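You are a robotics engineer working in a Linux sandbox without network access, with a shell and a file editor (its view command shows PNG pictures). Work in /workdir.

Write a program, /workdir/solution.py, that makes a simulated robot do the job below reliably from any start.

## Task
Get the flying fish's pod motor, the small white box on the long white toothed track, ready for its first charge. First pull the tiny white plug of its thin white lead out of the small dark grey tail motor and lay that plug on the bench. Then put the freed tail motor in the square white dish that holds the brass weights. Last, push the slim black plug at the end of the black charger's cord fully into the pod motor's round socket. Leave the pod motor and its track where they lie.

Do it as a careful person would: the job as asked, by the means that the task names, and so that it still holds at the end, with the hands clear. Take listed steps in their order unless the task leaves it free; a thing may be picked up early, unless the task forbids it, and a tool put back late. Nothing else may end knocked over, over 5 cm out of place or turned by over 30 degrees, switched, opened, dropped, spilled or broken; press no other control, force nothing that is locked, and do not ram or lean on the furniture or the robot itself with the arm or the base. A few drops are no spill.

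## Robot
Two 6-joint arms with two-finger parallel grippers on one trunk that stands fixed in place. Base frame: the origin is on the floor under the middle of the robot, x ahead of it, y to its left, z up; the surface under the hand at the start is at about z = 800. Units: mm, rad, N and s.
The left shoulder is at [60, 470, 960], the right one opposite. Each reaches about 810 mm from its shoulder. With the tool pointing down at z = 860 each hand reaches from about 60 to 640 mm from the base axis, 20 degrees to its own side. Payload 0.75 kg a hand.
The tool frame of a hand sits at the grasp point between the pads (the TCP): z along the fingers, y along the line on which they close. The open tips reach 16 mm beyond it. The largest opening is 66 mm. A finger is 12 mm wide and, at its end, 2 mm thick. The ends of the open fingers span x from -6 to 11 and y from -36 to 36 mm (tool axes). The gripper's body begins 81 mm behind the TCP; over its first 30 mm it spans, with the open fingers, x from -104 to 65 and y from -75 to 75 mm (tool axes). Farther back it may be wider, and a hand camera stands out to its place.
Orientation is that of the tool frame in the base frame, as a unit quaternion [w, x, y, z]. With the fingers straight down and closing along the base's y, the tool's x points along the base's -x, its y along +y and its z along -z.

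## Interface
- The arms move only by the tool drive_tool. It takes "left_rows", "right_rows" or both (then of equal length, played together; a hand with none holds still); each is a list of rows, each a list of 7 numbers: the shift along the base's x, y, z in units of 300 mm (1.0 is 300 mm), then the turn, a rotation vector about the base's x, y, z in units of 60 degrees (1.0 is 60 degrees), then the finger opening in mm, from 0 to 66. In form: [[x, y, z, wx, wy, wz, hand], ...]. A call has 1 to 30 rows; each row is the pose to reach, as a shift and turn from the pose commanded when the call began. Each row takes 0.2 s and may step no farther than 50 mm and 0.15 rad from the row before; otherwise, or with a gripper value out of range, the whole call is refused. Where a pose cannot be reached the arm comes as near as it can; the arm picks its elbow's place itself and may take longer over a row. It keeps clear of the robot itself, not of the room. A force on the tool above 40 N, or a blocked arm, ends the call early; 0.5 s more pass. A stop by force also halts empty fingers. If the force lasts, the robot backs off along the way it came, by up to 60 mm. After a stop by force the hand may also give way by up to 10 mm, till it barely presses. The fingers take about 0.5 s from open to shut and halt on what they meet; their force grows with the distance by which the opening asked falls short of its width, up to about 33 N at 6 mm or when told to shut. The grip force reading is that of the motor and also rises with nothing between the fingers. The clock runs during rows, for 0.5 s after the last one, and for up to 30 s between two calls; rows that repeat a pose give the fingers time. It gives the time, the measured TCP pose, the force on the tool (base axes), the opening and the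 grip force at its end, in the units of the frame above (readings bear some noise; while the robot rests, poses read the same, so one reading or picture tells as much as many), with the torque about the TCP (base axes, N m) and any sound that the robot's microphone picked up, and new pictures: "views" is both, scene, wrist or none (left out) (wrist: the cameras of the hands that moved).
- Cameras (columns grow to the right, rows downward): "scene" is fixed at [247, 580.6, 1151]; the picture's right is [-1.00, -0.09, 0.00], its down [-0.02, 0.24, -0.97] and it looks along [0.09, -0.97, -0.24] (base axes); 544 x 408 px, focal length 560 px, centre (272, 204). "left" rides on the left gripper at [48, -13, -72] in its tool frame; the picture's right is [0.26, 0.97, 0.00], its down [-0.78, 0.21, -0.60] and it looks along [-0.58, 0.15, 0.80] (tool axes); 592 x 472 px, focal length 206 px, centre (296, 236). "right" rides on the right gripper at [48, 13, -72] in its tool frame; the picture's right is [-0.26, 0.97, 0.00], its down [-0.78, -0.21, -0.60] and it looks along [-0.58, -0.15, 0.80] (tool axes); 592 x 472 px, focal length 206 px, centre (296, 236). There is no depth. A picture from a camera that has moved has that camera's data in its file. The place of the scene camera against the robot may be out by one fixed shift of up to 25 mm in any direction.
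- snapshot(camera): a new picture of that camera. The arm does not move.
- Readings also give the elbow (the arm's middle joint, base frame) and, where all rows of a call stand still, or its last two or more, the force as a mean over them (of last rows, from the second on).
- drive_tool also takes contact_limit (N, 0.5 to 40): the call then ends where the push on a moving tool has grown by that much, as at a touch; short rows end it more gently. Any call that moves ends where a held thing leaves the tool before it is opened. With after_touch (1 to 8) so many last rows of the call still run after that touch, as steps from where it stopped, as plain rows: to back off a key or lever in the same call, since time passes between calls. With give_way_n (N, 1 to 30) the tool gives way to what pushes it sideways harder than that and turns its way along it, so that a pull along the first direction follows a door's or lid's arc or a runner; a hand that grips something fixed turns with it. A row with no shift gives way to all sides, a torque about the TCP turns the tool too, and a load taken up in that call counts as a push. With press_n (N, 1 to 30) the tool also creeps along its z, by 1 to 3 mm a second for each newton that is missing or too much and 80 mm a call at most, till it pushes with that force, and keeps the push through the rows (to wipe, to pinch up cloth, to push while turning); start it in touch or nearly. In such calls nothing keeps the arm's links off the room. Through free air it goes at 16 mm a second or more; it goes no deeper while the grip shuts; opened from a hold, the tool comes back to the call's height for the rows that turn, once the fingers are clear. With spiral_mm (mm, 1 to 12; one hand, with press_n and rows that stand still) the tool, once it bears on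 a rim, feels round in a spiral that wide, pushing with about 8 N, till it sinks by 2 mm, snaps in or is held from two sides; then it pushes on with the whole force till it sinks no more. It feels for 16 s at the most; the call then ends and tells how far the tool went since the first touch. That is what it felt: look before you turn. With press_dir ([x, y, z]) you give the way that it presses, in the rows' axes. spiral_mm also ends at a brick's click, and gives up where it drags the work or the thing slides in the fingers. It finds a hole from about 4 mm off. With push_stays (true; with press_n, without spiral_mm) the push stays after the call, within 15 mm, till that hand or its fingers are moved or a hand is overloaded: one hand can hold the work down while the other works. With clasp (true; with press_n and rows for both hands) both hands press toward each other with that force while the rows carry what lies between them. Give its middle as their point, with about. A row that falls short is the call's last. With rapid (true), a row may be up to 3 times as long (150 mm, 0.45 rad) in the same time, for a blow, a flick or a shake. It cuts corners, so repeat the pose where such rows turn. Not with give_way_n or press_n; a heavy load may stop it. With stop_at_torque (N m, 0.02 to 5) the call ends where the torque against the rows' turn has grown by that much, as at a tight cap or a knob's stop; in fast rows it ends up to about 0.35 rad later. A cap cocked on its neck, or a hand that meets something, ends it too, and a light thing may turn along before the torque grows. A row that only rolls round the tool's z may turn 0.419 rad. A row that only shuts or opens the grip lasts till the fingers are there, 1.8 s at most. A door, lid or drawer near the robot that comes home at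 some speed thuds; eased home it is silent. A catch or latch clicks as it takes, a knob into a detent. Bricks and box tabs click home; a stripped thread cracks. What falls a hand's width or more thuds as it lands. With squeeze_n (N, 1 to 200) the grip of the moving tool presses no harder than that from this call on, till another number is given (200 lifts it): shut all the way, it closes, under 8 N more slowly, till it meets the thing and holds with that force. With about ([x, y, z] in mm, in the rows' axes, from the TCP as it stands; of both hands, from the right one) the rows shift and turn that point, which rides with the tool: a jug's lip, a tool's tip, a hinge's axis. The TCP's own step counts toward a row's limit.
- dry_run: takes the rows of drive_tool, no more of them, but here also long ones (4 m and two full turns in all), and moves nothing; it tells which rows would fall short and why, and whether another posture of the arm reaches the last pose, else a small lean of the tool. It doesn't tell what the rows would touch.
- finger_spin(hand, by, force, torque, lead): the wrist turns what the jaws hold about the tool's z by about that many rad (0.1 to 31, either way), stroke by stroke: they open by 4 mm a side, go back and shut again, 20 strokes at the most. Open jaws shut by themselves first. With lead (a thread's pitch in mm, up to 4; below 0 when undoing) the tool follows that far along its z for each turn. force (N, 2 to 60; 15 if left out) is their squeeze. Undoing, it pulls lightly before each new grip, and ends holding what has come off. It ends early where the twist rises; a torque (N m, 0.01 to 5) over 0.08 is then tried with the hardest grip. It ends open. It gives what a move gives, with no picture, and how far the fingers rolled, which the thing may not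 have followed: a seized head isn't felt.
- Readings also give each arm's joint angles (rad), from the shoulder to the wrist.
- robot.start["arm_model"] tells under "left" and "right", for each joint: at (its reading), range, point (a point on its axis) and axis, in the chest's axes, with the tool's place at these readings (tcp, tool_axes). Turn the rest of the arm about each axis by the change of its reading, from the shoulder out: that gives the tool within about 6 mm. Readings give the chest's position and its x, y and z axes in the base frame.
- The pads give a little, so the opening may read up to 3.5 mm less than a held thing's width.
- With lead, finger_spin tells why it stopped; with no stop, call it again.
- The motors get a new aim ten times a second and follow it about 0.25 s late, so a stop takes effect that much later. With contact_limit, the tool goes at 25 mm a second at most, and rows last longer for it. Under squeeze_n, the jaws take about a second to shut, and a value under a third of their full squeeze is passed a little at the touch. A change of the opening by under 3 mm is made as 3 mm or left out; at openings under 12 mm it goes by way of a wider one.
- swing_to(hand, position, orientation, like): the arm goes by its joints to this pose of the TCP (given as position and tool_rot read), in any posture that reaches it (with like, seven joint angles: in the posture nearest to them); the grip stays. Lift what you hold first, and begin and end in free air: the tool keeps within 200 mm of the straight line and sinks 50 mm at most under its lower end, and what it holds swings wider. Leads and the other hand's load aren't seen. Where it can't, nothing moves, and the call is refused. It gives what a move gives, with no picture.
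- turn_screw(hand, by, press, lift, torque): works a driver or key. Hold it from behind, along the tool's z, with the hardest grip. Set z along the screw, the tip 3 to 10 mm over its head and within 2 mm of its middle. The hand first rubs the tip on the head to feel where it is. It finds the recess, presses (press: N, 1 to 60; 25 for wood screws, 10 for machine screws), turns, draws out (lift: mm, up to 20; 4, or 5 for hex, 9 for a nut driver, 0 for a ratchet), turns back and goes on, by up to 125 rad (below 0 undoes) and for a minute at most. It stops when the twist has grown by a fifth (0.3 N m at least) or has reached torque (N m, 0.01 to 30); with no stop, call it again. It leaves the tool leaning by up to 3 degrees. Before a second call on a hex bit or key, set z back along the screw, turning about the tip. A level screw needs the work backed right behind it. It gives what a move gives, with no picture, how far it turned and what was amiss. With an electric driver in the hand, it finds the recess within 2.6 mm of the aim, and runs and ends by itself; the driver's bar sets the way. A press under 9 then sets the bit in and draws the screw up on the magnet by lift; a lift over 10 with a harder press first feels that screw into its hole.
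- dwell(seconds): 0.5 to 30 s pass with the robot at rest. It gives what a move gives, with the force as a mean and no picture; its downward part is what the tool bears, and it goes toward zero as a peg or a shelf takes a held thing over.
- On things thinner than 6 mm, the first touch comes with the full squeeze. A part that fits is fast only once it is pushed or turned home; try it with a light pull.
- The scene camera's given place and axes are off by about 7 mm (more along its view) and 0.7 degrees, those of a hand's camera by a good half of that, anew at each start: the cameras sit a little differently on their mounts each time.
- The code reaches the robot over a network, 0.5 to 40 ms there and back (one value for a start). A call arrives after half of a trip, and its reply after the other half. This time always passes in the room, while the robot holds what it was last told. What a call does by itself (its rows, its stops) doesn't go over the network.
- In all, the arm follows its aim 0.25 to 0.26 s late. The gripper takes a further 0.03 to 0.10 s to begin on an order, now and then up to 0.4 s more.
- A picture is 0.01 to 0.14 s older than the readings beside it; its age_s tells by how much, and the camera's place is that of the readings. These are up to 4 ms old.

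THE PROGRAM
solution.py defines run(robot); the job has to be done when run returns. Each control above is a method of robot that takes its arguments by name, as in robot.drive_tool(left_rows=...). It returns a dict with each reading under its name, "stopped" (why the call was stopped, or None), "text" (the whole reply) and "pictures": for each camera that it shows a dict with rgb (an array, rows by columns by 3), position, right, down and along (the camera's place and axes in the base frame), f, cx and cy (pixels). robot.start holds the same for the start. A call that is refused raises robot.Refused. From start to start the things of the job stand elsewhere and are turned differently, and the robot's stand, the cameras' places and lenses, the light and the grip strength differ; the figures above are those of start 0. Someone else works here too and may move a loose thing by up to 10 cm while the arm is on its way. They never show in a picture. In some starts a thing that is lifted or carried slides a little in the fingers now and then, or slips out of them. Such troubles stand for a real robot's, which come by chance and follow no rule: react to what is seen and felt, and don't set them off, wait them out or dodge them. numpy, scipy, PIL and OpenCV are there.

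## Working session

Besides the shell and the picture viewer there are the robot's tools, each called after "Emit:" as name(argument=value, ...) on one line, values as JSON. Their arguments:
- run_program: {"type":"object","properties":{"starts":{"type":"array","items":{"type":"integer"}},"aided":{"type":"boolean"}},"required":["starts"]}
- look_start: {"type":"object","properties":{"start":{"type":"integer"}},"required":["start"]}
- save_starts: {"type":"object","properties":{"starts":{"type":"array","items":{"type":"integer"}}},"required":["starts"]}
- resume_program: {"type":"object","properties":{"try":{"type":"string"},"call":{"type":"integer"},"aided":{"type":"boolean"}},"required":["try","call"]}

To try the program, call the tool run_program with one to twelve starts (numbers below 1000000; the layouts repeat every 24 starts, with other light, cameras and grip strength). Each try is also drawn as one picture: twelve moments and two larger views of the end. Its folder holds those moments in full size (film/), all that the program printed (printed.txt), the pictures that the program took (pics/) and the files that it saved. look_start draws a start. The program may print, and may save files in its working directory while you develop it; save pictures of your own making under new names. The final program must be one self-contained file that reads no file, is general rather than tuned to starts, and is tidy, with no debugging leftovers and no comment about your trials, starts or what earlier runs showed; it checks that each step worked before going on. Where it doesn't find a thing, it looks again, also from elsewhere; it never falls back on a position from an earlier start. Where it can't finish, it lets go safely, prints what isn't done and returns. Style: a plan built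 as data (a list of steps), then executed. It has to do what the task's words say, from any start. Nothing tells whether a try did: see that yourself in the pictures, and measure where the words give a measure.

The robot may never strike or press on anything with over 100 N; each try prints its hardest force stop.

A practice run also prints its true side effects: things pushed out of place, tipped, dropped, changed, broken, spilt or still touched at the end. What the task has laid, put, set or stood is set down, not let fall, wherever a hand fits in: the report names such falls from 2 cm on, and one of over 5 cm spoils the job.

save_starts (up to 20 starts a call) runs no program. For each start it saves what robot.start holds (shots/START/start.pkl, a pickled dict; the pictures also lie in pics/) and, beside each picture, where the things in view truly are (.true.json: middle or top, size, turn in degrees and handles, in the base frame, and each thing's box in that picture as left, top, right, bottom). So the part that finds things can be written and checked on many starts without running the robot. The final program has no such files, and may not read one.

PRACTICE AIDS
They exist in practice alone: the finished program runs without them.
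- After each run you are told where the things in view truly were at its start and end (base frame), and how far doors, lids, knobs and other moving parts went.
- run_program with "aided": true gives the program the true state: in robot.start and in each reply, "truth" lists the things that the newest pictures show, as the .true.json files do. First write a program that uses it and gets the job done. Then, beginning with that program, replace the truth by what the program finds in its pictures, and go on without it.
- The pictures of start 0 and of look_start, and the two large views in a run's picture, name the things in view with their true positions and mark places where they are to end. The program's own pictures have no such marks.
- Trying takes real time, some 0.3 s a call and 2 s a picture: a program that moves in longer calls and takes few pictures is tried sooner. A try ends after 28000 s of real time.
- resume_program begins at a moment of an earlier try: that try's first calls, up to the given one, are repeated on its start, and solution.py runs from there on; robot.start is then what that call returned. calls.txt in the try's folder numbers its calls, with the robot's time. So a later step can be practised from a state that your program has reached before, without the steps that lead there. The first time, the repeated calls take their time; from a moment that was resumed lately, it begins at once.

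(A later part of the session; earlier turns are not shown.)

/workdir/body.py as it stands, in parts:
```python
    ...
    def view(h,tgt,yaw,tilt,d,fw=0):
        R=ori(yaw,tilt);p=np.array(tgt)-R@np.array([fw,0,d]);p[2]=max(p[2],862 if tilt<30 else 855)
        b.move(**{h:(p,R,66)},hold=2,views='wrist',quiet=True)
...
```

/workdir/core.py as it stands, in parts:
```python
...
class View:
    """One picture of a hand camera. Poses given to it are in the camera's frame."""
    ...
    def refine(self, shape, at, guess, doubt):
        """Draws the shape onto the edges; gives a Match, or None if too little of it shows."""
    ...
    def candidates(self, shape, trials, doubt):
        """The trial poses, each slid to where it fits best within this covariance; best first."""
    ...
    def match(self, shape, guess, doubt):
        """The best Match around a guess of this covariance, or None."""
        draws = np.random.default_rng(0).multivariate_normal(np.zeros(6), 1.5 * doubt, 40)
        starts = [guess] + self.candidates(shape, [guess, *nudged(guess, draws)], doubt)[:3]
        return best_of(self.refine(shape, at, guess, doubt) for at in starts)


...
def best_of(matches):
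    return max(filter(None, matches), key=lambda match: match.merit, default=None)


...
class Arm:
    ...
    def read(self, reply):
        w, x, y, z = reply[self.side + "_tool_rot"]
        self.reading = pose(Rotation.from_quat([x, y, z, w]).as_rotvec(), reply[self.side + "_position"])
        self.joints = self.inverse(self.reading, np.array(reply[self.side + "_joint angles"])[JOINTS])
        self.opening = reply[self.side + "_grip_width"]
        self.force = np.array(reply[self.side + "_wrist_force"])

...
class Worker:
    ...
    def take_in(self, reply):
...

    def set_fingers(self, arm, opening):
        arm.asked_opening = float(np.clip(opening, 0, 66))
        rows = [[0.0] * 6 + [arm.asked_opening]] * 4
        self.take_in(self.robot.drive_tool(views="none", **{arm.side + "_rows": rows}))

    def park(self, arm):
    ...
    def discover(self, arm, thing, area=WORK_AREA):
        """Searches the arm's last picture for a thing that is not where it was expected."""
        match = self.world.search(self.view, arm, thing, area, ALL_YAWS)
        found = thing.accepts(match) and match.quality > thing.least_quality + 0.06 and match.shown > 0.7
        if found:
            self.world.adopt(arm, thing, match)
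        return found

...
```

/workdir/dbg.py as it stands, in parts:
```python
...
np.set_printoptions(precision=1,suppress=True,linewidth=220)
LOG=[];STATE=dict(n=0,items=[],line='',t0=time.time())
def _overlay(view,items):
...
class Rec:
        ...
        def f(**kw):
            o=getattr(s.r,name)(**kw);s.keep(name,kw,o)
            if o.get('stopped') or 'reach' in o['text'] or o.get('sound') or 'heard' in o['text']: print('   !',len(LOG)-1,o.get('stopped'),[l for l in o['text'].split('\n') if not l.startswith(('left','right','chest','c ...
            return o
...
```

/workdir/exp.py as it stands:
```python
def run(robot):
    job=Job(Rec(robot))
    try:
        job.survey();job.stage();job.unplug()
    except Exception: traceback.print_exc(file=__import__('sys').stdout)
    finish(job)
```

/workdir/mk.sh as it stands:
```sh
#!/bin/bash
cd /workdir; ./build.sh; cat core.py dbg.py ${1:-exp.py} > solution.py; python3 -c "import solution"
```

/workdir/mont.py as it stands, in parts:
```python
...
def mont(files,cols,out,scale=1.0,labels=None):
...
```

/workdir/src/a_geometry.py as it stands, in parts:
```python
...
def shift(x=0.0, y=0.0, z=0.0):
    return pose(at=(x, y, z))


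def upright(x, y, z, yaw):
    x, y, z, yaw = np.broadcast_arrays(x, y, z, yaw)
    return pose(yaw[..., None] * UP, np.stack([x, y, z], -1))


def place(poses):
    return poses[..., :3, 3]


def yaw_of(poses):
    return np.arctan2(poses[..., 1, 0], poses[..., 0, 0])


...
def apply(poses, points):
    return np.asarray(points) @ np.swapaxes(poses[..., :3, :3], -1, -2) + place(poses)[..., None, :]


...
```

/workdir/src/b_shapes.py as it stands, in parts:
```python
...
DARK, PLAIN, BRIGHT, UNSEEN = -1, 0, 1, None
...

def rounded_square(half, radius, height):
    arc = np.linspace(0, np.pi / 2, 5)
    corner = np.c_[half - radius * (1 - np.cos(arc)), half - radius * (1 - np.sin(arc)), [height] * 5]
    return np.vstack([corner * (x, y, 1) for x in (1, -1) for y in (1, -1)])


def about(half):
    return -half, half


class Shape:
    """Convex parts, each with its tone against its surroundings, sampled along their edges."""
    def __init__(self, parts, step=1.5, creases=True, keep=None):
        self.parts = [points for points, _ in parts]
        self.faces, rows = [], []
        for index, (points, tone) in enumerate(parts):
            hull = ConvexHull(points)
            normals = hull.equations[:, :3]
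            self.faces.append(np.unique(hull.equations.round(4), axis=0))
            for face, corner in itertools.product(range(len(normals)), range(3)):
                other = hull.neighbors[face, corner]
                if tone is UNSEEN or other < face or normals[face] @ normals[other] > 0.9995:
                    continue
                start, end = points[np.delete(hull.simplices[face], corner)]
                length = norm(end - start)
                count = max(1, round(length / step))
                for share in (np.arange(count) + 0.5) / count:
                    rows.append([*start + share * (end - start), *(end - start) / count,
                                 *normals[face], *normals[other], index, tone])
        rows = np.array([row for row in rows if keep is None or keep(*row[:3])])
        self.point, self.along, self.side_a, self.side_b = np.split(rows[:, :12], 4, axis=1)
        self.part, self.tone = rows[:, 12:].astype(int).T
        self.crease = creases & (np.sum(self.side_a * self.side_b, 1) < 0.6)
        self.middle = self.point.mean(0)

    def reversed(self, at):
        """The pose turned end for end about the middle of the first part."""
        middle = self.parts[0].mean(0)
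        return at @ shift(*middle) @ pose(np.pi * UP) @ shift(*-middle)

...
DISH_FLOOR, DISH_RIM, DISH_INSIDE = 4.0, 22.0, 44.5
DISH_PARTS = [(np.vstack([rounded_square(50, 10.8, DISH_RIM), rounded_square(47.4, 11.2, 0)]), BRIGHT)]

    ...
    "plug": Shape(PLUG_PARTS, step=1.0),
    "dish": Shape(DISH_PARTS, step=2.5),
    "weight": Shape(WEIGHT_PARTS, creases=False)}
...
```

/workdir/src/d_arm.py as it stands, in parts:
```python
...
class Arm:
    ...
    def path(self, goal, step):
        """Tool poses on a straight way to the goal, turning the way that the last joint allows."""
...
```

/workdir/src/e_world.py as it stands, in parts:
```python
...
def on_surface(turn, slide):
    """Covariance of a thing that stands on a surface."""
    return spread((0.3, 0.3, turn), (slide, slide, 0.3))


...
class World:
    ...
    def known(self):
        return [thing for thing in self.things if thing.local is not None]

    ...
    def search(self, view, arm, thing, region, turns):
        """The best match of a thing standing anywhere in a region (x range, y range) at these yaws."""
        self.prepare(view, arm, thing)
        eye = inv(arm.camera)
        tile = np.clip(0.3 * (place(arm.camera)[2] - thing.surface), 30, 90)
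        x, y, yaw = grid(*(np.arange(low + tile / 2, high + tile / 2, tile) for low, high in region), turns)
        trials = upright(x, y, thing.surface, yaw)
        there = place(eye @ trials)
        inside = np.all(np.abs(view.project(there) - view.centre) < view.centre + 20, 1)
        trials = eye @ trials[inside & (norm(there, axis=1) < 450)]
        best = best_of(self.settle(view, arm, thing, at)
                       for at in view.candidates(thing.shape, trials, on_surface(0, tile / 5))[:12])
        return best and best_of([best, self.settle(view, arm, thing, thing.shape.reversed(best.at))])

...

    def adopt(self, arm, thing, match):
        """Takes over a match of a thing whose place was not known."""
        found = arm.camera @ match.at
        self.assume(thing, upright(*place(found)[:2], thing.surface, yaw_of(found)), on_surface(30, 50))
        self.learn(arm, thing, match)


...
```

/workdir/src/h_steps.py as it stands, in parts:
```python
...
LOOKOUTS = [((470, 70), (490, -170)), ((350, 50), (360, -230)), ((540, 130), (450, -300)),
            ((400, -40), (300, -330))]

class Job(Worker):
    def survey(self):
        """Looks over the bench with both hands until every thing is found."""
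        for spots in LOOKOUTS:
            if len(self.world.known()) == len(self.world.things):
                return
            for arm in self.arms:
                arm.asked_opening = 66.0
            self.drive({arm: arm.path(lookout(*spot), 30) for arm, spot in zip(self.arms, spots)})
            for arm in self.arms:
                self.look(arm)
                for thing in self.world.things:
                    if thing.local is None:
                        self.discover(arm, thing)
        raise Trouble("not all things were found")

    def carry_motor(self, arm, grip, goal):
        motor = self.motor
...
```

Emit:
run_program(starts=[1], aided=true)

```text
start 1: the program ran to its end; ended at 2 s after 2 calls; force stops 0; side effects: none; picture: runs/006_start1/film.png
truly, at the start (base frame, mm): tail motor middle [490.0, -80.0, 813.0], turned 0.0 degrees; parts dish middle [458.0, 76.0, 811.0], turned -76.0 degrees; charger plug middle [370.0, -211.0, 805.0], turned 0.0 degrees; pod motor middle [354.0, 26.0, 823.0], turned 0.0 degrees; toothed track middle [350.0, 25.0, 802.0], slid to -0.0 (shut -130.0, open 140.0); brass ballast weight middle [434.0, 91.0, 811.0], turned -76.0 degrees; brass ballast weight middle [463.0, 57.0, 811.0], turned -76.0 degrees; brass ballast weight middle [477.0, 81.0, 811.0], turned -76.0 degrees; rocker arm middle [490.0, -80.0, 840.0], turned to 0.0 degrees (shut 0.0, open 35.0); charger cord middle [346.0, -349.0, 803.0]; battery lid catch middle [493.0, 227.0, 832.0], slid to 0.0 (shut 0.0, open 7.0); battery lid middle [496.0, 260.0, 829.0], turned to -0.0 degrees (shut 0.0, open 105.0); dive key middle [536.0, 227.0, 829.0], slid to -0.0 (shut 0.0, open 2.0); tail lead middle [521.0,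 -62.0, 804.0]; climb key middle [559.0, 227.0, 829.0], slid to -0.0 (shut 0.0, open 2.0); remote control middle [530.0, 260.0, 814.0], turned -90.0 degrees
truly, at the end (base frame, mm): tail lead plug middle [490.0, -119.0, 817.0], turned 0.0 degrees; tail motor middle [490.0, -80.0, 813.0], turned 0.0 degrees; parts dish middle [458.0, 76.0, 811.0], turned -76.0 degrees; charger plug middle [370.0, -211.0, 805.0], turned 0.0 degrees; pod motor middle [354.0, 26.0, 823.0], turned 0.0 degrees; rocker arm middle [490.0, -80.0, 840.0], turned to 0.0 degrees (shut 0.0, open 35.0); brass ballast weight middle [463.0, 57.0, 811.0], turned -76.0 degrees; brass ballast weight middle [434.0, 91.0, 811.0], turned -76.0 degrees; brass ballast weight middle [477.0, 81.0, 811.0], turned -76.0 degrees; toothed track middle [350.0, 25.0, 802.0], slid to -0.0 (shut -130.0, open 140.0); tail lead middle [521.0, -62.0, 804.0]; battery lid catch middle [493.0, 227.0, 832.0], slid to 0.0 (shut 0.0, open 7.0); dive key middle [536.0, 227.0, 829.0], slid to -0.0 (shut 0.0, open 2.0); climb key middle [559.0, 227.0, 829.0], slid to -0.0 (shut 0.0, open 2.0); battery lid middle [496.0, 260.0, 829.0], turned to -0.0 degrees (shut 0.0, open 105.0); remote control middle [530.0, 260.0, 814.0], turned -90.0 degrees
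truly, parts that move: toothed track slides from -130 (shut) to 140 (open) mm: -0 at the start, -0 to -0 on the way, -0 at the end; rocker arm turns from 0 (shut) to 35 (open) degrees: 0 at the start, 0 to 0 on the way, 0 at the end; battery lid catch slides from 0 (shut) to 7 (open) mm: 0 at the start, 0 to 0 on the way, 0 at the end; battery lid turns from 0 (shut) to 105 (open) degrees: -0 at the start, -0 to -0 on the way, -0 at the end; dive key slides from 0 (shut) to 2 (open) mm: -0 at the start, -0 to -0 on the way, -0 at the end; climb key slides from 0 (shut) to 2 (open) mm: -0 at the start, -0 to -0 on the way, -0 at the end; tail right key slides from 0 (shut) to 2 (open) mm: -0 at the start, -0 to -0 on the way, -0 at the end
  1 mv l n6 t2 [445.3  70.1 980.7] err [ 0.3  0.1 -4.3] [0.1 0.3 0. ] F [-15.  18.  -6.] w 65.9
  1 mv r n7 t2 [ 464.3 -171.3  980.1] err [-0.7 -1.3 -4.9] [-0.5  0.7  0.1] F [-14. -12.  -4.] w 65.9
Traceback (most recent call last):
  File "solution.py", line 1055, in run
    job.survey();job.stage();job.unplug()
    ~~~~~~~~~~^^
  File "solution.py", line 947, in survey
    self.look(arm)
    ~~~~~~~~~^^^^^
  File "solution.py", line 1023, in <lambda>
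    old=getattr(cls,name);setattr(cls,name,lambda *a,**k:f(old,*a,**k))
                                                         ~^^^^^^^^^^^^
  File "solution.py", line 1046, in _
    STATE.update(items=[],line='');r=old(s,a,*w,**k);n=len(LOG)-1;print('%3d look %s'%(n,a.side[0])+STATE['line'])
                                     ~~~^^^^^^^^^^^^
  File "solution.py", line 858, in look
    self.view = View(self.take_in(self.robot.snapshot(camera=arm.side))["pictures"][arm.side])
                     ~~~~~~~~~~~~^^^^^^^^^^^^^^^^^^^^^^^^^^^^^^^^^^^^^^
  File "solution.py", line 813, in take_in
    arm.read(reply)
    ~~~~~~~~^^^^^^^
  File "solution.py", line 472, in read
    w, x, y, z = reply[self.side + "_tool_rot"]
                 ~~~~~^^^^^^^^^^^^^^^^^^^^^^^^^
KeyError: 'left_tool_rot'
offsets [array([0., 0., 0., 0., 0., 0.]), array([0., 0., 0., 0., 0., 0.])] calls 3 real 1
```

```bash
cd /workdir && python3 - <<'E'
s=open('src/g_worker.py').read()
s=s.replace('''    def set_fingers(self, arm, opening):
        arm.asked_opening = float(np.clip(opening, 0, 66))
        rows = [[0.0] * 6 + [arm.asked_opening]] * 4
        self.take_in(self.robot.drive_tool(views="none", **{arm.side + "_rows": rows}))
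''','''    def stay(self, arm, rows, views="none", **options):
        still = [[0.0] * 6 + [arm.asked_opening]] * rows
        return self.take_in(self.robot.drive_tool(views=views, **{arm.side + "_rows": still}, **options))

    def set_fingers(self, arm, opening):
        arm.asked_opening = float(np.clip(opening, 0, 66))
        self.stay(arm, 3)
''')
s=s.replace('View(self.take_in(self.robot.snapshot(camera=arm.side))["pictures"][arm.side])','View(self.stay(arm, 1, "wrist")["pictures"][arm.side])')
open('src/g_worker.py','w').write(s)
s=open('dbg.py').read()
s=s.replace("LOG=[];STATE","import builtins\n_F=[]\ndef print(*a,**k):\n    if not _F: _F.append(open('dbg.txt','w'))\n    builtins.print(*a,file=_F[0],flush=True)\n    if k.get('loud'): builtins.print(*a)\nLOG=[];STATE")
open('dbg.py','w').write(s)
s=open('exp.py').read()
s=s.replace("traceback.print_exc(file=__import__('sys').stdout)","print(traceback.format_exc()[-500:],loud=True)")
open('exp.py','w').write(s)
E
./mk.sh; wc -l core.py
```

```text
999 core.py
```

Emit:
run_program(starts=[1])

```text
start 1: the program ran to its end; ended at 39 s after 12 calls; force stops 0; side effects: none; picture: runs/007_start1/film.png
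truly, at the start (base frame, mm): tail motor middle [490.0, -80.0, 813.0], turned 0.0 degrees; parts dish middle [458.0, 76.0, 811.0], turned -76.0 degrees; charger plug middle [370.0, -211.0, 805.0], turned 0.0 degrees; pod motor middle [354.0, 26.0, 823.0], turned 0.0 degrees; toothed track middle [350.0, 25.0, 802.0], slid to -0.0 (shut -130.0, open 140.0); brass ballast weight middle [434.0, 91.0, 811.0], turned -76.0 degrees; brass ballast weight middle [463.0, 57.0, 811.0], turned -76.0 degrees; brass ballast weight middle [477.0, 81.0, 811.0], turned -76.0 degrees; rocker arm middle [490.0, -80.0, 840.0], turned to 0.0 degrees (shut 0.0, open 35.0); charger cord middle [346.0, -349.0, 803.0]; battery lid catch middle [493.0, 227.0, 832.0], slid to 0.0 (shut 0.0, open 7.0); battery lid middle [496.0, 260.0, 829.0], turned to -0.0 degrees (shut 0.0, open 105.0); dive key middle [536.0, 227.0, 829.0], slid to -0.0 (shut 0.0, open 2.0); tail lead middle [521.0, -62.0, 804.0]; climb key middle [559.0, 227.0, 829.0], slid to -0.0 (shut 0.0, open 2.0); remote control middle [530.0, 260.0, 814.0], turned -90.0 degrees
truly, at the end (base frame, mm): tail lead plug middle [490.0, -119.0, 817.0], turned 0.0 degrees; tail motor middle [490.0, -80.0, 813.0], turned 0.0 degrees; parts dish middle [458.0, 76.0, 811.0], turned -76.0 degrees; charger plug middle [370.0, -211.0, 805.0], turned 0.0 degrees; pod motor middle [354.0, 26.0, 823.0], turned 0.0 degrees; pod power switch middle [347.0, 34.0, 843.0], slid to 0.0 (shut 0.0, open 6.0); rocker arm middle [490.0, -80.0, 840.0], turned to 0.0 degrees (shut 0.0, open 35.0); toothed track middle [350.0, 25.0, 802.0], slid to -0.0 (shut -130.0, open 140.0); brass ballast weight middle [463.0, 57.0, 811.0], turned -76.0 degrees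; brass ballast weight middle [434.0, 91.0, 811.0], turned -76.0 degrees; charger cord middle [346.0, -349.0, 803.0]; brass ballast weight middle [477.0, 81.0, 811.0], turned -76.0 degrees; tail lead middle [521.0, -62.0, 804.0]; battery charger middle [509.0, -397.0, 815.0], turned -2.0 degrees; battery lid catch middle [493.0, 227.0, 832.0], slid to 0.0 (shut 0.0, open 7.0); dive key middle [536.0, 227.0, 829.0], slid to -0.0 (shut 0.0, open 2.0)
truly, parts that move: toothed track slides from -130 (shut) to 140 (open) mm: -0 at the start, -0 to -0 on the way, -0 at the end; rocker arm turns from 0 (shut) to 35 (open) degrees: 0 at the start, 0 to 0 on the way, 0 at the end; battery lid catch slides from 0 (shut) to 7 (open) mm: 0 at the start, 0 to 0 on the way, 0 at the end; battery lid turns from 0 (shut) to 105 (open) degrees: -0 at the start, -0 to -0 on the way, -0 at the end; dive key slides from 0 (shut) to 2 (open) mm: -0 at the start, -0 to -0 on the way, -0 at the end; climb key slides from 0 (shut) to 2 (open) mm: -0 at the start, -0 to -0 on the way, -0 at the end; tail right key slides from 0 (shut) to 2 (open) mm: -0 at the start, -0 to -0 on the way, -0 at the end; pod power switch slides from 0 (shut) to 6 (open) mm: 0 at the start, 0 to 0 on the way, 0 at the end
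Traceback (most recent call last):
  File "solution.py", line 1064, in run
    job.survey();job.stage();job.unplug()
    ~~~~~~~~~~^^
  File "solution.py", line 954, in survey
    raise Trouble("not all things were found")
<run_path>.Trouble: not all things were found
```

```bash
cd /workdir && cat runs/007_start1/dbg.txt | head -50; cat > sh.py <<'E'
import sys,glob
from mont import *
d=glob.glob('runs/%03d_start%s'%(int(sys.argv[1]),sys.argv[2]))[0];F=sorted(glob.glob(d+'/o*.jpg'))
if len(sys.argv)>3:
    a=sys.argv[3]
    if '-' in a: lo,hi=map(int,a.split('-'));F=[f for f in F if lo<=int(f[-7:-4])<=hi]
    else: F=[f for f in F if int(f[-7:-4]) in map(int,a.split(','))]
n=len(F);c=2 if n<=4 else 3 if n<=9 else 4
mont(F[:16],c,'v/a.png',min(1,1600/c/800))
E
python3 sh.py 7 1
```

```text
  1 mv l n6 t2 [445.3  70.7 980.3] err [ 0.3  0.7 -4.7] [ 0.1  0.4 -0.5] F [-15.  18.  -6.] w 65.9
  1 mv r n7 t2 [ 464.1 -171.6  980.1] err [-0.9 -1.6 -4.9] [-0.6  0.6  0.2] F [-15. -12.  -5.] w 65.9
  2 look l
    search pod motor ('q0.40 s1.00 m0', array([495.7,  16.6, 800.1]), 101)
    search dish ('q0.63 s1.00 m2', array([467.6,  67.9, 769.4]), -80)
    search tail motor ('q0.47 s1.00 m2', array([ 489.2, -103.2,  798.5]), -4)
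    search charger plug ('q0.46 s1.00 m0', array([ 499.6, -183. ,  799.5]), 173)
  3 look r
    search pod motor ('q0.23 s1.00 m0', array([ 524.2, -400.9,  792.4]), -160)
    search tail motor ('q0.65 s1.00 m1', array([490.7, -84.2, 800.9]), 2)
    search charger plug ('q0.43 s1.00 m0', array([ 504.9, -393.9,  800.1]), -56)
  4 mv l n5 t18 [326.2  50.7 980.9] err [ 1.2  0.7 -4.1] [ 0.5 -0.4  0.2] F [ 12. -21.   2.] w 65.9
  4 mv r n5 t18 [ 336.5 -230.1  984.8] err [ 1.5 -0.1 -0.2] [ 0.2 -0.3  0.1] F [11. 10.  5.] w 65.9
  5 look l | dish d335 q0.67 s1.00 e14.4/4.0 m10
    search pod motor ('q0.45 s1.00 m0', array([334.6, 124.9, 801.2]), 176)
    search charger plug ('q0.50 s1.00 m0', array([341.7, -30.7, 799.8]), 179)
  6 look r | dish d414 q0.49 s0.68 e9.2/4.0 m3 X | tail d351 q0.59 s0.87 e3.1/0.4 m0
    search pod motor ('q0.34 s0.65 m0', array([ 508.5, -135.6,  800. ]), 10)
    search charger plug ('q0.78 s1.00 m0', array([ 365.4, -212.5,  800.2]), 1)
  7 mv l n8 t27 [515.8 130.7 988.2] err [0.8 0.7 3.2] [-0.9 -0.1 -0.2] F [-21.  18.  -7.] w 65.9
  7 mv r n4 t27 [ 423.6 -300.   986.1] err [-1.4 -0.   1.1] [ 0.4  0.  -0.1] F [-12.  -7.  -4.] w 65.9
  8 look l
    search pod motor ('q0.36 s1.00 m0', array([534.5, 224.2, 800.4]), 86)
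  9 look r | tail d345 q0.61 s0.99 e2.4/0.7 m1
    search pod motor ('q0.38 s0.54 m0', array([627.3, -30.1, 800. ]), 47)
 10 mv l n8 t35 [367.2 -27.  989.2] err [-7.8 13.   4.2] [-0.9 -0.4  0.2] F [-11.  20.  -4.] w 65.9
 10 mv r n6 t35 [ 274.7 -329.7  988.1] err [-0.3  0.3  3.1] [ 0.3 -0.4  0.1] F [11.  7.  2.] w 65.9
 11 look l | dish d322 q0.71 s0.90 e18.5/1.9 m15 | tail d306 q0.52 s0.86 e15.0/3.9 m9
    search pod motor ('q0.80 s1.00 m28', array([347.1,  26.9, 807.3]), -2)
 12 look r | char d311 q0.58 s1.00 e1.6/0.1 m0
Traceback (most recent call last):
  File "solution.py", line 1064, in run
    job.survey();job.stage();job.unplug()
    ~~~~~~~~~~^^
  File "solution.py", line 954, in survey
    raise Trouble("not all things were found")
<run_path>.Trouble: not all things were found

est pod motor [353.7  20.6 800.3] -2.2
est dish [465.3  66.4 799.8] -77.5
est tail motor [492.2 -91.9 799.9] -1.1
est charger plug [ 371.  -219.8  800. ] -1.4
offsets [array([ 0. ,  0.4, -0.8, -1. , -0.3,  2.7]), array([-1.5, -0.3,  1. ,  1.2, -0.7,  1.5])] calls 13 real 37
```

View /workdir/v/a.png

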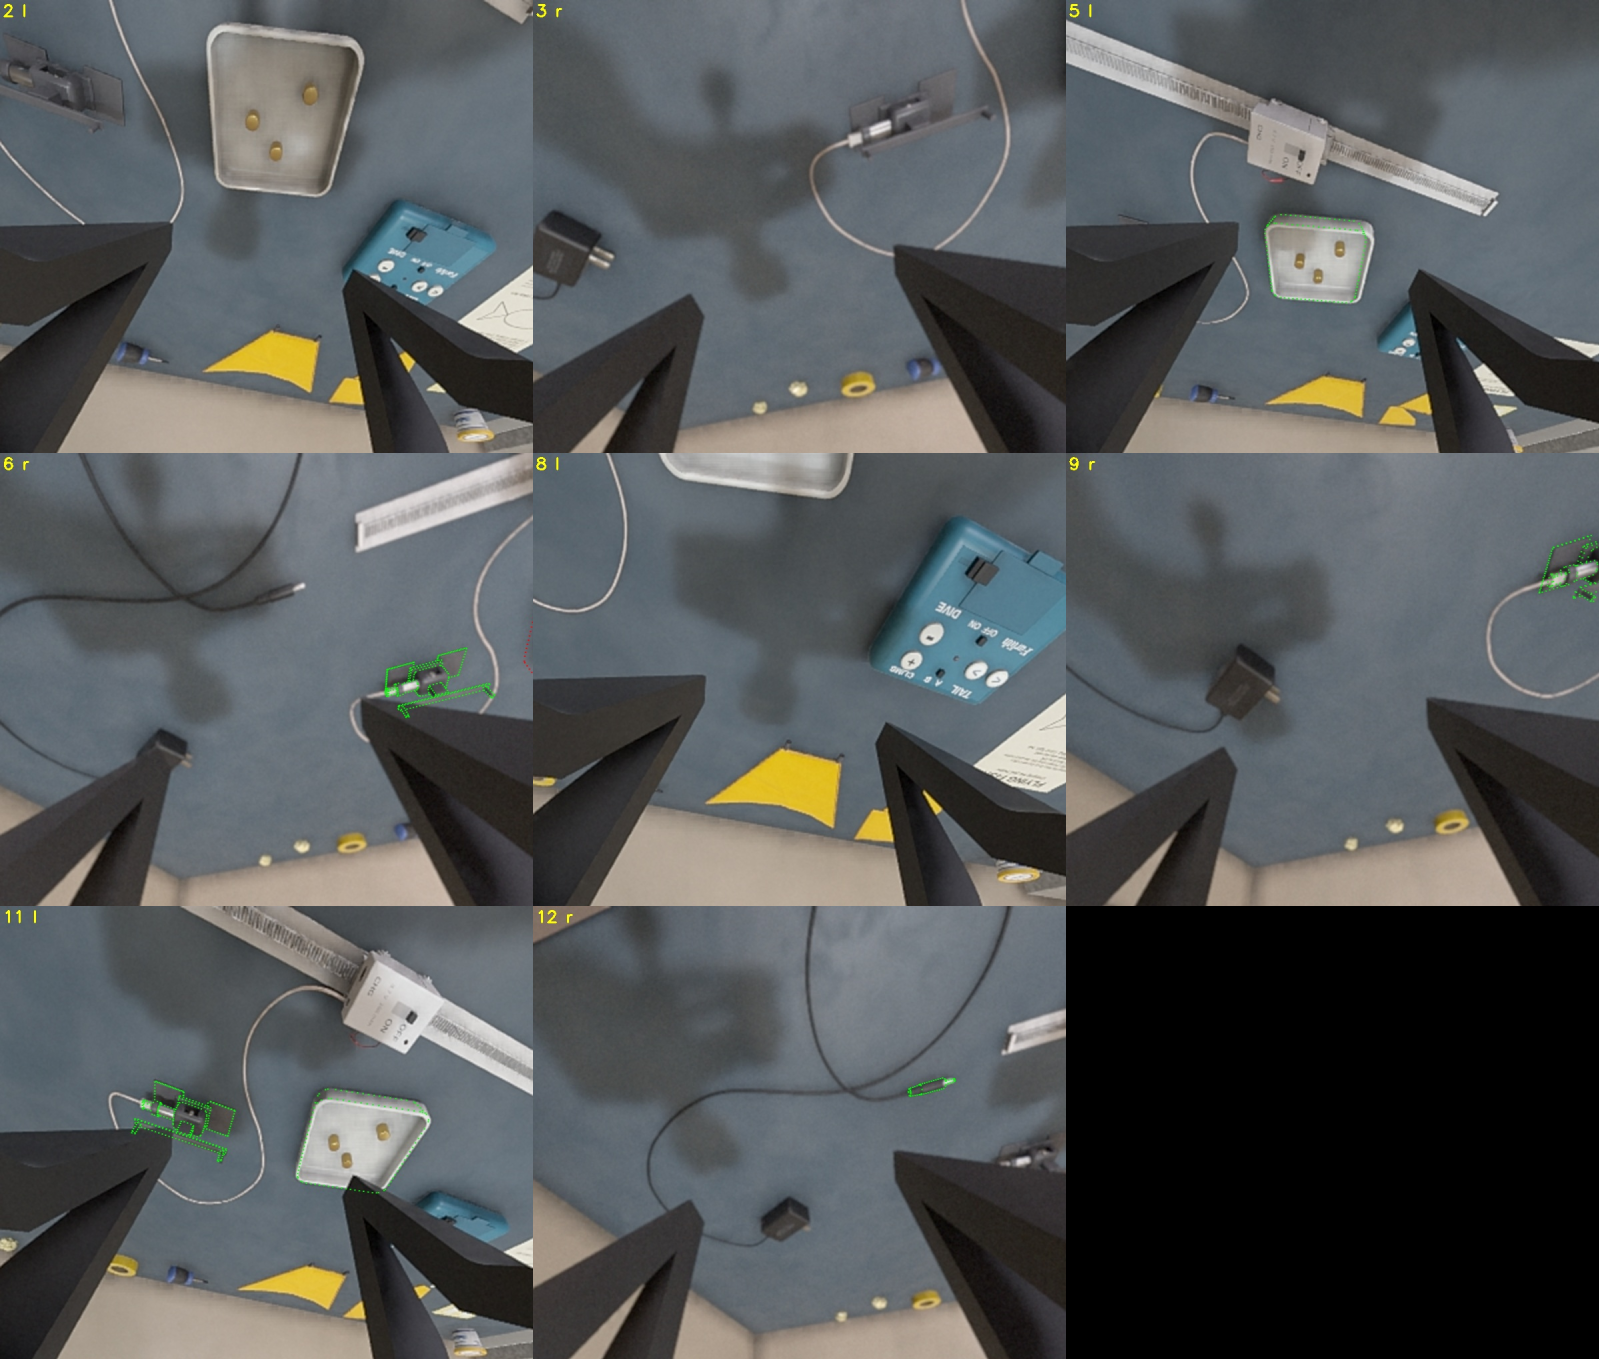

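```bash
cd /workdir && python3 - <<'E'
s=open('src/b_shapes.py').read()
a=s.index("def rounded_square");b=s.index("def about")
s=s[:a]+'''def rounded_sheet(half, radius, height):
    arc = np.linspace(0, np.pi / 2, 5)
    corner = np.c_[half - radius * (1 - np.cos(arc)), half - radius * (1 - np.sin(arc)), [height] * 5]
    return np.vstack([corner * (x, y, z) for x in (1, -1) for y in (1, -1) for z in (1, 0.999)])


'''+s[b:]
s=s.replace("DISH_PARTS = [(np.vstack([rounded_square(50, 10.8, DISH_RIM), rounded_square(47.4, 11.2, 0)]), BRIGHT)]","DISH_PARTS = [(rounded_sheet(50, 10.8, DISH_RIM), BRIGHT), (rounded_sheet(47, 8, DISH_RIM), DARK)]")
s=s.replace('Shape(DISH_PARTS, step=2.5)','Shape(DISH_PARTS, step=2.5, creases=False)')
s=s.replace("length = norm(end - start)\n                count = max(1, round(length / step))","count = max(1, round(norm(end - start) / step))")
open('src/b_shapes.py','w').write(s)
s=open('src/e_world.py').read()
a=s.index("        best = best_of(self.settle");b=s.index("    def adopt")
s=s[:a]+'''        best = best_of(view.refine(thing.shape, at, *self.standing(arm, thing, at))
                       for at in view.candidates(thing.shape, trials, on_surface(0, tile / 5))[:12])
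        return best and best_of(view.match(thing.shape, *self.standing(arm, thing, at))
                                for at in (best.at, thing.shape.reversed(best.at)))

    def standing(self, arm, thing, at):
        """Guess and covariance for a thing seen at a rough pose, given only what it stands on."""
        found = arm.camera @ at
        eye, middle = place(arm.camera), apply(found, [thing.shape.middle])[0]
        middle = eye + (middle - eye) * (thing.surface + thing.shape.middle[2] - eye[2]) / (middle - eye)[2]
        found = upright(*middle, yaw_of(found)) @ shift(*-thing.shape.middle)
        rates = arm.rates(found)
        doubt = rates @ self.covariance[self.slot[arm], self.slot[arm]] @ rates.T + on_surface(5, 5)
        return inv(arm.camera) @ found, doubt

'''+s[b:]
open('src/e_world.py','w').write(s)
s=open('src/h_steps.py').read()
s=s.replace("((400, -40), (300, -330))","((380, 0), (300, -330))")
s=s.replace('''        for spots in LOOKOUTS:
            if len(self.world.known()) == len(self.world.things):
                return
''','''        for spots in LOOKOUTS:
''').replace('''                        self.discover(arm, thing)
''','''                        self.discover(arm, thing)
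            if self.world.known() == self.world.things:
                return
''')
open('src/h_steps.py','w').write(s)
E
./mk.sh; cat > replay.py <<'E'
import sys,glob,pickle,os,cv2,numpy as np
def load(n,s):
    L=pickle.load(open(glob.glob('/workdir/runs/%03d_start%s/log.pkl'%(int(n),s))[0],'rb'))
    return L
def full(e):
    e=dict(e);e['pictures']={c:{**p,'rgb':cv2.imdecode(p['rgb'],1)} for c,p in e['pictures'].items()};return e
class Fake:
    class Refused(Exception): pass
    def __init__(s,L): s.L=L;s.i=0;s.start=full(L[0][2])
    def __getattr__(s,n):
        def f(**k): s.i+=1;e=full(s.L[s.i][2]);e.pop('tracks',0);return e
        return f
if __name__=='__main__':
    L=load(*sys.argv[1:3]);sys.path.insert(0,'/workdir');import solution
    os.makedirs('/workdir/runs/999_start0',exist_ok=True);os.chdir('/workdir/runs/999_start0')
    for f in glob.glob('*.jpg'): os.remove(f)
    solution.run(Fake(L))
E
python3 replay.py 7 1 >/dev/null; head -24 runs/999_start0/dbg.txt
```

```text
  1 mv l n6 t2 [445.3  70.7 980.3] err [ 0.3  0.7 -4.7] [ 0.1  0.4 -0.5] F [-15.  18.  -6.] w 65.9
  1 mv r n7 t2 [ 464.1 -171.6  980.1] err [-0.9 -1.6 -4.9] [-0.6  0.6  0.2] F [-15. -12.  -5.] w 65.9
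  2 look l
    search pod motor ('q0.41 s0.75 m4', array([528.5, 196.2, 825.8]), -95)
    search dish ('q0.84 s1.00 m1', array([451. ,  71.5, 799.8]), 100)
    search tail motor ('q0.62 s1.00 m1', array([477.9, -86.7, 802.1]), -5)
    search charger plug ('q0.54 s1.00 m0', array([567.4, 287.8, 799.9]), -43)
  3 look r | tail d265 q0.65 s1.00 e14.4/7.6 m5
    search pod motor ('q0.24 s0.89 m0', array([599.5,   2.4, 799.9]), 65)
    search charger plug ('q0.43 s1.00 m0', array([ 494.7, -389.9,  800. ]), -59)
  4 mv l n5 t18 [333.4  53.7 954.2] err [  8.4   3.7 -30.8] [ 2.9 -0.3  2.7] F [ 12. -21.   2.] w 65.9
  4 mv r n5 t18 [ 339.6 -228.9  984.5] err [ 4.6  1.1 -0.5] [ 1.  -0.4 -2.8] F [11. 10.  5.] w 65.9
  5 look l | dish d304 q0.78 s1.00 e5.9/0.3 m1
    search pod motor ('q0.90 s1.00 m3', array([349.1,  31.7, 802. ]), -1)
    search charger plug ('q0.50 s1.00 m0', array([474.1,  62.4, 800. ]), -87)
  6 look r | tail d353 q0.58 s0.87 e4.3/0.3 m1
    search charger plug ('q0.72 s1.00 m0', array([ 368. , -207.1,  800.1]), -1)
stage 0.9117872148347452 [473.8 -47.3 800. ] 14.133441009064319
  7 mv l n10 t27 [530.5 134.3 956.4] err [ 235.5 -147.7  -28.6] [ 2.6 -2.5  4.2] F [-21.  18.  -7.] w 65.9
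  9 mv l n56 t30 [530.9 134.2 956.4] err [ 235.9 -147.8  -28.6] [ 2.7 -2.6  4.2] F [-18.  15.  -5.] w 65.9
 11 mv l n56 t35 [382.2 -29.3 959.3] err [  87.2 -311.3  -25.7] [ 1.  -4.4  5.6] F [-10.  21.  -5.] w 65.9
,**k)
  File "/workdir/solution.py", line 829, in drive
    reply = self.take_in(self.robot.drive_tool(views="none", **rows, **options))
```

Emit:
run_program(starts=[1])

```text
start 1: the program ran to its end; ended at 100 s after 64 calls; force stops 0; side effects: tail motor is still touched; picture: runs/008_start1/film.png
truly, at the start (base frame, mm): tail motor middle [490.0, -80.0, 813.0], turned 0.0 degrees; parts dish middle [458.0, 76.0, 811.0], turned -76.0 degrees; charger plug middle [370.0, -211.0, 805.0], turned 0.0 degrees; pod motor middle [354.0, 26.0, 823.0], turned 0.0 degrees; toothed track middle [350.0, 25.0, 802.0], slid to -0.0 (shut -130.0, open 140.0); brass ballast weight middle [434.0, 91.0, 811.0], turned -76.0 degrees; brass ballast weight middle [463.0, 57.0, 811.0], turned -76.0 degrees; brass ballast weight middle [477.0, 81.0, 811.0], turned -76.0 degrees; rocker arm middle [490.0, -80.0, 840.0], turned to 0.0 degrees (shut 0.0, open 35.0); charger cord middle [346.0, -349.0, 803.0]; battery lid catch middle [493.0, 227.0, 832.0], slid to 0.0 (shut 0.0, open 7.0); battery lid middle [496.0, 260.0, 829.0], turned to -0.0 degrees (shut 0.0, open 105.0); dive key middle [536.0, 227.0, 829.0], slid to -0.0 (shut 0.0, open 2.0); tail lead middle [521.0, -62.0, 804.0]; climb key middle [559.0, 227.0, 829.0], slid to -0.0 (shut 0.0, open 2.0); remote control middle [530.0, 260.0, 814.0], turned -90.0 degrees
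truly, at the end (base frame, mm): tail lead plug middle [487.0, -89.0, 822.0], turned 16.0 degrees; tail motor middle [476.0, -51.0, 818.0], turned 16.0 degrees; parts dish middle [458.0, 76.0, 811.0], turned -76.0 degrees; charger plug middle [370.0, -211.0, 805.0], turned 0.0 degrees; pod motor middle [354.0, 26.0, 823.0], turned 0.0 degrees; rocker arm middle [477.0, -52.0, 845.0], turned to 0.0 degrees (shut 0.0, open 35.0); tail lead middle [523.0, -56.0, 804.0]; brass ballast weight middle [463.0, 57.0, 811.0], turned -76.0 degrees; brass ballast weight middle [477.0, 81.0, 811.0], turned -76.0 degrees; brass ballast weight middle [434.0, 91.0, 811.0], turned -76.0 degrees; toothed track middle [350.0, 25.0, 802.0], slid to -0.0 (shut -130.0, open 140.0); battery lid catch middle [493.0, 227.0, 832.0], slid to 0.0 (shut 0.0, open 7.0); dive key middle [536.0, 227.0, 829.0], slid to -0.0 (shut 0.0, open 2.0); climb key middle [559.0, 227.0, 829.0], slid to -0.0 (shut 0.0, open 2.0); charger cord middle [346.0, -349.0, 803.0]; battery charger middle [509.0, -397.0, 815.0], turned -2.0 degrees
truly, parts that move: toothed track slides from -130 (shut) to 140 (open) mm: -0 at the start, -0 to -0 on the way, -0 at the end; rocker arm turns from 0 (shut) to 35 (open) degrees: 0 at the start, 0 to 0 on the way, 0 at the end; battery lid catch slides from 0 (shut) to 7 (open) mm: 0 at the start, 0 to 0 on the way, 0 at the end; battery lid turns from 0 (shut) to 105 (open) degrees: -0 at the start, -0 to -0 on the way, -0 at the end; dive key slides from 0 (shut) to 2 (open) mm: -0 at the start, -0 to -0 on the way, -0 at the end; climb key slides from 0 (shut) to 2 (open) mm: -0 at the start, -0 to -0 on the way, -0 at the end; tail right key slides from 0 (shut) to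 2 (open) mm: -0 at the start, -0 to -0 on the way, -0 at the end; pod power switch slides from 0 (shut) to 6 (open) mm: 0 at the start, 0 to 0 on the way, 0 at the end
ug()
                             ~~~~~~~~~~^^
  File "solution.py", line 989, in unplug
    self.reach(right, motor, LEAD_PLUG_GRIP, 30, 1.2)
    ~~~~~~~~~~^^^^^^^^^^^^^^^^^^^^^^^^^^^^^^^^^^^^^^^
  File "solution.py", line 916, in reach
    self.servo(arm, [thing], lambda: thing.at @ grip, within, 3.0)
    ~~~~~~~~~~^^^^^^^^^^^^^^^^^^^^^^^^^^^^^^^^^^^^^^^^^^^^^^^^^^^^
  File "solution.py", line 891, in servo
    raise Lost(missed[0])
<run_path>.Lost: the tail motor is not where it was expected
```

```bash
cd /workdir && tail -n +15 runs/008_start1/dbg.txt | cut -c1-200; python3 sh.py 8 1 8-200
```

```text
    search charger plug ('q0.78 s1.00 m0', array([ 365.3, -198.7,  800.2]), -2)
  6 look r | tail d358 q0.62 s0.60 e5.0/0.7 m2 | char d265 q0.69 s1.00 e4.8/0.9 m2
stage 0.9117968505802564 [472.8 -44.7 800. ] 14.19056449478572
  7 mv l n10 t24 [295.4 281.8 996.6] err [ 0.4 -0.2 11.6] [-1.1 -0.1  0.1] F [  9. -10.   4.] w 65.9
  8 mv l n3 t26 [294.1 283.6 988.6] err [-0.9  1.6  3.6] [-0.7 -0.4  0. ] F [2. 0. 6.] w 65.9
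  9 mv l n1 t26 [294.1 282.6 985.1] err [-0.9  0.6  0.1] [-0.1 -0.2 -0. ] F [-5.  8. -5.] w 65.9
 10 mv r n26 t32 [484.5 -95.8 888.5] err [-3.  -2.8 -6.5] [-2.5  0.5 -0.7] F [1. 2. 5.] w 45.9
 11 mv r n2 t34 [487.1 -93.3 854.7] err [-0.5 -0.3 -3. ] [-0.   0.5 -0.2] F [4. 3. 7.] w 45.9
 12 look r | tail d143 q0.56 s1.00 e4.7/1.4 m3 | pod  d242 q0.52 s0.61 e3.0/1.6 m9 X
 13 mv r n6 t37 [484.2 -78.  814.6] err [-2.3  0.3 -6.1] [ 0.1  0.8 -0.3] F [-17. -12.   3.] w 45.9
 14 mv r n2 t38 [485.9 -76.5 818.1] err [-0.6  1.8 -2.5] [0.1 0.2 0.2] F [-10.  -6.  -4.] w 45.9
 15 look r | tail d108 q0.52 s1.00 e1.1/1.3 m6
 16 mv r n1 t40 [489.4 -75.6 817. ] err [ 0.7 -0.9  0.4] [-0.1 -0.5  0. ] F [-19. -14.   2.] w 45.9
 17 mv r n1 t41 [489.1 -73.4 816.2] err [ 0.4  1.2 -0.4] [ 0.2  0.1 -0. ] F [-18. -13.   2.] w 45.9
 18 mv r n1 t42 [490.1 -74.  816.9] err [1.4 0.6 0.3] [ 0.   0.  -0.2] F [11.  8. -3.] w 45.9
 19 mv r n1 t43 [489.1 -73.  816.7] err [0.4 1.7 0.1] [-0.1 -0.3 -0.1] F [14. 10. -2.] w 45.9
 20 look r | tail d106 q0.56 s1.00 e0.3/0.2 m0
 21 mv r n1 t45 [489.  -74.4 815.8] err [ 0.1  0.  -0.8] [0.  0.1 0.2] F [15. 12. -3.] w 45.9
 22 look r | tail d105 q0.59 s1.00 e0.2/0.2 m0
 23 fingers r 0 -> 21.1 33.3 [488.4 -74.8 815.8] F [4. 5. 0.]
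 24 mv r n1 t48 [486.4 -75.7 827. ] err [-2.  -0.9 -8. ] [-0.4  0.7  0.4] F [-2. -0. -9.] w 21.1
 25 mv r n3 t49 [473.5 -45.2 842.7] err [ 0.6 -0.2  7.7] [ 0.9  0.1 -0.4] F [-20. -17.  -0.] w 21.1
 26 mv r n1 t50 [472.1 -43.7 831.8] err [-0.8  1.3  1.1] [ 0.2 -0.3  0.4] F [-20. -16.   1.] w 21.1
 27 look r | tail d105 q0.57 s0.83 e0.6/0.8 m1
 28 mv r n7 t53 [473.1 -43.7 816.1] err [-0.2  1.3  2.4] [0.5 0.2 0.1] F [7. 5. 8.] w 21.1
 29 fingers r 46 -> 46.2 0.0 [472.6 -45.5 812.4] F [-8. -5.  3.]
 30 mv r n6 t56 [475.3 -65.3 844.1] err [-1.4 -1.5 -9.2] [-0.7  0.7  0.1] F [16. 12. -6.] w 46.2
 31 look r | tail d134 q0.53 s1.00 e1.1/2.7 m6
 32 mv r n4 t59 [ 504.  -148.2  873.6] err [2.  2.4 2. ] [ 0.4  0.2 -0.1] F [21.  9. -4.] w 46.2
 34 mv l n30 t67 [463.5 -23.9 885.6] err [-1.6 -2.3 -9.4] [ 0.7 -0.  -0.3] F [-14.  16.   1.] w 45.9
 35 mv l n2 t68 [464.7 -23.2 845.9] err [-0.3 -1.7 -8.8] [0.2 0.3 0.2] F [ 1. -2.  6.] w 45.9
 36 mv l n2 t69 [465.3 -20.5 844.6] err [  0.3   1.  -10.1] [0.6 0.7 0.2] F [ 11. -12.  -2.] w 45.9
 37 mv l n3 t70 [464.  -21.6 844.8] err [-1.1 -0.1 -9.9] [ 0.7  0.3 -0.2] F [ 18. -17.  -4.] w 45.9
 38 mv l n2 t71 [464.3 -21.7 852.9] err [-0.8 -0.1 -1.9] [0.  0.5 0. ] F [ 17. -18.  -6.] w 45.9
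 39 look l | tail d158 q0.56 s1.00 e3.9/1.0 m2 | dish d178 q0.75 s0.60 e2.9/0.8 m3 | char d265 q0.54 s1.00 e3.2/0.6 m5 X
 40 mv l n1 t74 [465.4 -21.5 855.8] err [-0.1 -0.5  0.9] [-0.2 -0.1 -0.1] F [ 3. -2. -8.] w 45.9
 41 look l | tail d161 q0.55 s1.00 e0.6/0.2 m1 | dish d181 q0.75 s0.62 e0.4/0.3 m1 | char d271 q0.51 s1.00 e3.3/0.9 m5 X
 42 mv l n6 t77 [469.7 -42.3 832. ] err [-1.3 -1.  11.6] [-0.8 -0.8 -0.4] F [-15.  17.   3.] w 45.9
 43 mv l n3 t78 [472.4 -41.  820.3] err [ 1.4  0.3 -0.1] [ 0.  -0.3  0.3] F [-18.  18.   4.] w 45.9
 44 look l | tail d122 q0.52 s1.00 e1.2/0.2 m1 | char d241 q0.49 s1.00 e4.2/0.7 m7 X
 45 mv l n2 t80 [471.  -45.7 816.4] err [-0.7 -1.9 -0.2] [0.1 0.1 0.2] F [-5.  6.  4.] w 45.9
 46 mv l n1 t81 [471.6 -44.6 814.6] err [-0.2 -0.9 -2. ] [-0.2  0.2  0. ] F [ 14. -15.  -1.] w 45.9
 47 mv l n1 t82 [470.4 -43.7 813.1] err [-1.3  0.  -3.5] [0.1 0.3 0.2] F [ 14. -15.  -5.] w 45.9
 48 mv l n2 t83 [472.1 -43.5 816.2] err [ 0.3  0.2 -0.4] [0.3 0.1 0. ] F [-6.  4. -6.] w 45.9
 49 look l | tail d118 q0.54 s1.00 e0.3/0.3 m1
 50 fingers l 0 -> 21.1 32.7 [472.8 -43.8 817.8] F [ 7. -6. -1.]
 51 mv r n1 t86 [ 501.6 -149.3  895.5] err [-1.6 -0.5  0.5] [0.1 0.2 0.2] F [-4. -1. -9.] w 30.0
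 52 mv r n2 t88 [ 488.1 -106.8  901.2] err [-0.7 -0.7  6.2] [ 0.1 -0.5 -0.1] F [-18. -11.  -1.] w 30.0
 53 mv r n3 t89 [ 488.4 -107.2  852.1] err [-0.5 -1.   2.5] [-0.  -0.5 -0.2] F [6. 3. 5.] w 30.0
 54 look r | tail d158 q0.56 s0.77 e4.3/2.3 m6
 55 mv r n1 t91 [ 486.3 -107.   844.4] err [-4.3 -1.4 -5.1] [-0.3  0.6 -0.1] F [-20. -10.   1.] w 30.0
 56 mv r n2 t92 [ 490.9 -105.4  848.6] err [ 0.3  0.2 -0.8] [-0.3  0.5  0.3] F [-20. -11.   1.] w 30.0
 57 look r | tail d155 q0.57 s0.75 e0.4/0.4 m0
 58 mv r n5 t95 [485.4 -84.1 814.3] err [ 0.9  0.5 -1.1] [ 0.1 -0.   0.1] F [-9. -6.  4.] w 30.0
 59 look r | tail d114 q0.50 s0.67 e2.2/0.5 m2
 60 mv r n1 t97 [485.4 -82.1 812.6] err [1.4 0.2 1. ] [ 0.1 -0.2 -0. ] F [-2. -2.  4.] w 30.0
 61 mv r n1 t98 [485.1 -81.1 812.4] err [1.1 1.2 0.8] [ 0.1 -0.3 -0.1] F [9. 5. 0.] w 30.0
 62 mv r n1 t99 [484.1 -82.2 810.8] err [ 0.1  0.1 -0.8] [ 0.  -0.3  0.1] F [12.  8. -1.] w 30.0
 63 mv r n1 t100 [484.2 -82.4 810.8] err [ 0.2 -0.1 -0.8] [ 0.  -0.3  0.1] F [-6. -2. -0.] w 30.0
 64 look r | tail d110 q0.45 s0.69 e0.7/1.5 m9 X
ug()
                             ~~~~~~~~~~^^
  File "solution.py", line 989, in unplug
    self.reach(right, motor, LEAD_PLUG_GRIP, 30, 1.2)
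    ~~~~~~~~~~^^^^^^^^^^^^^^^^^^^^^^^^^^^^^^^^^^^^^^^
  File "solution.py", line 916, in reach
    self.servo(arm, [thing], lambda: thing.at @ grip, within, 3.0)
    ~~~~~~~~~~^^^^^^^^^^^^^^^^^^^^^^^^^^^^^^^^^^^^^^^^^^^^^^^^^^^^
  File "solution.py", line 891, in servo
    raise Lost(missed[0])
<run_path>.Lost: the tail motor is not where it was expected

est pod motor [350.6  30.8 800.1] -0.0
est dish [457.8  81.8 799.7] -166.1
est tail motor [472.9 -43.4 800.1] 15.8
est charger plug [ 369.9 -203.8  800. ] -1.0
offsets [array([ 0.5,  0.1,  0.3, -3.6,  1.1,  5. ]), array([ 0.2,  0.3, -1.1,  1. ,  0.5,  2.7])] calls 65 real 74
```

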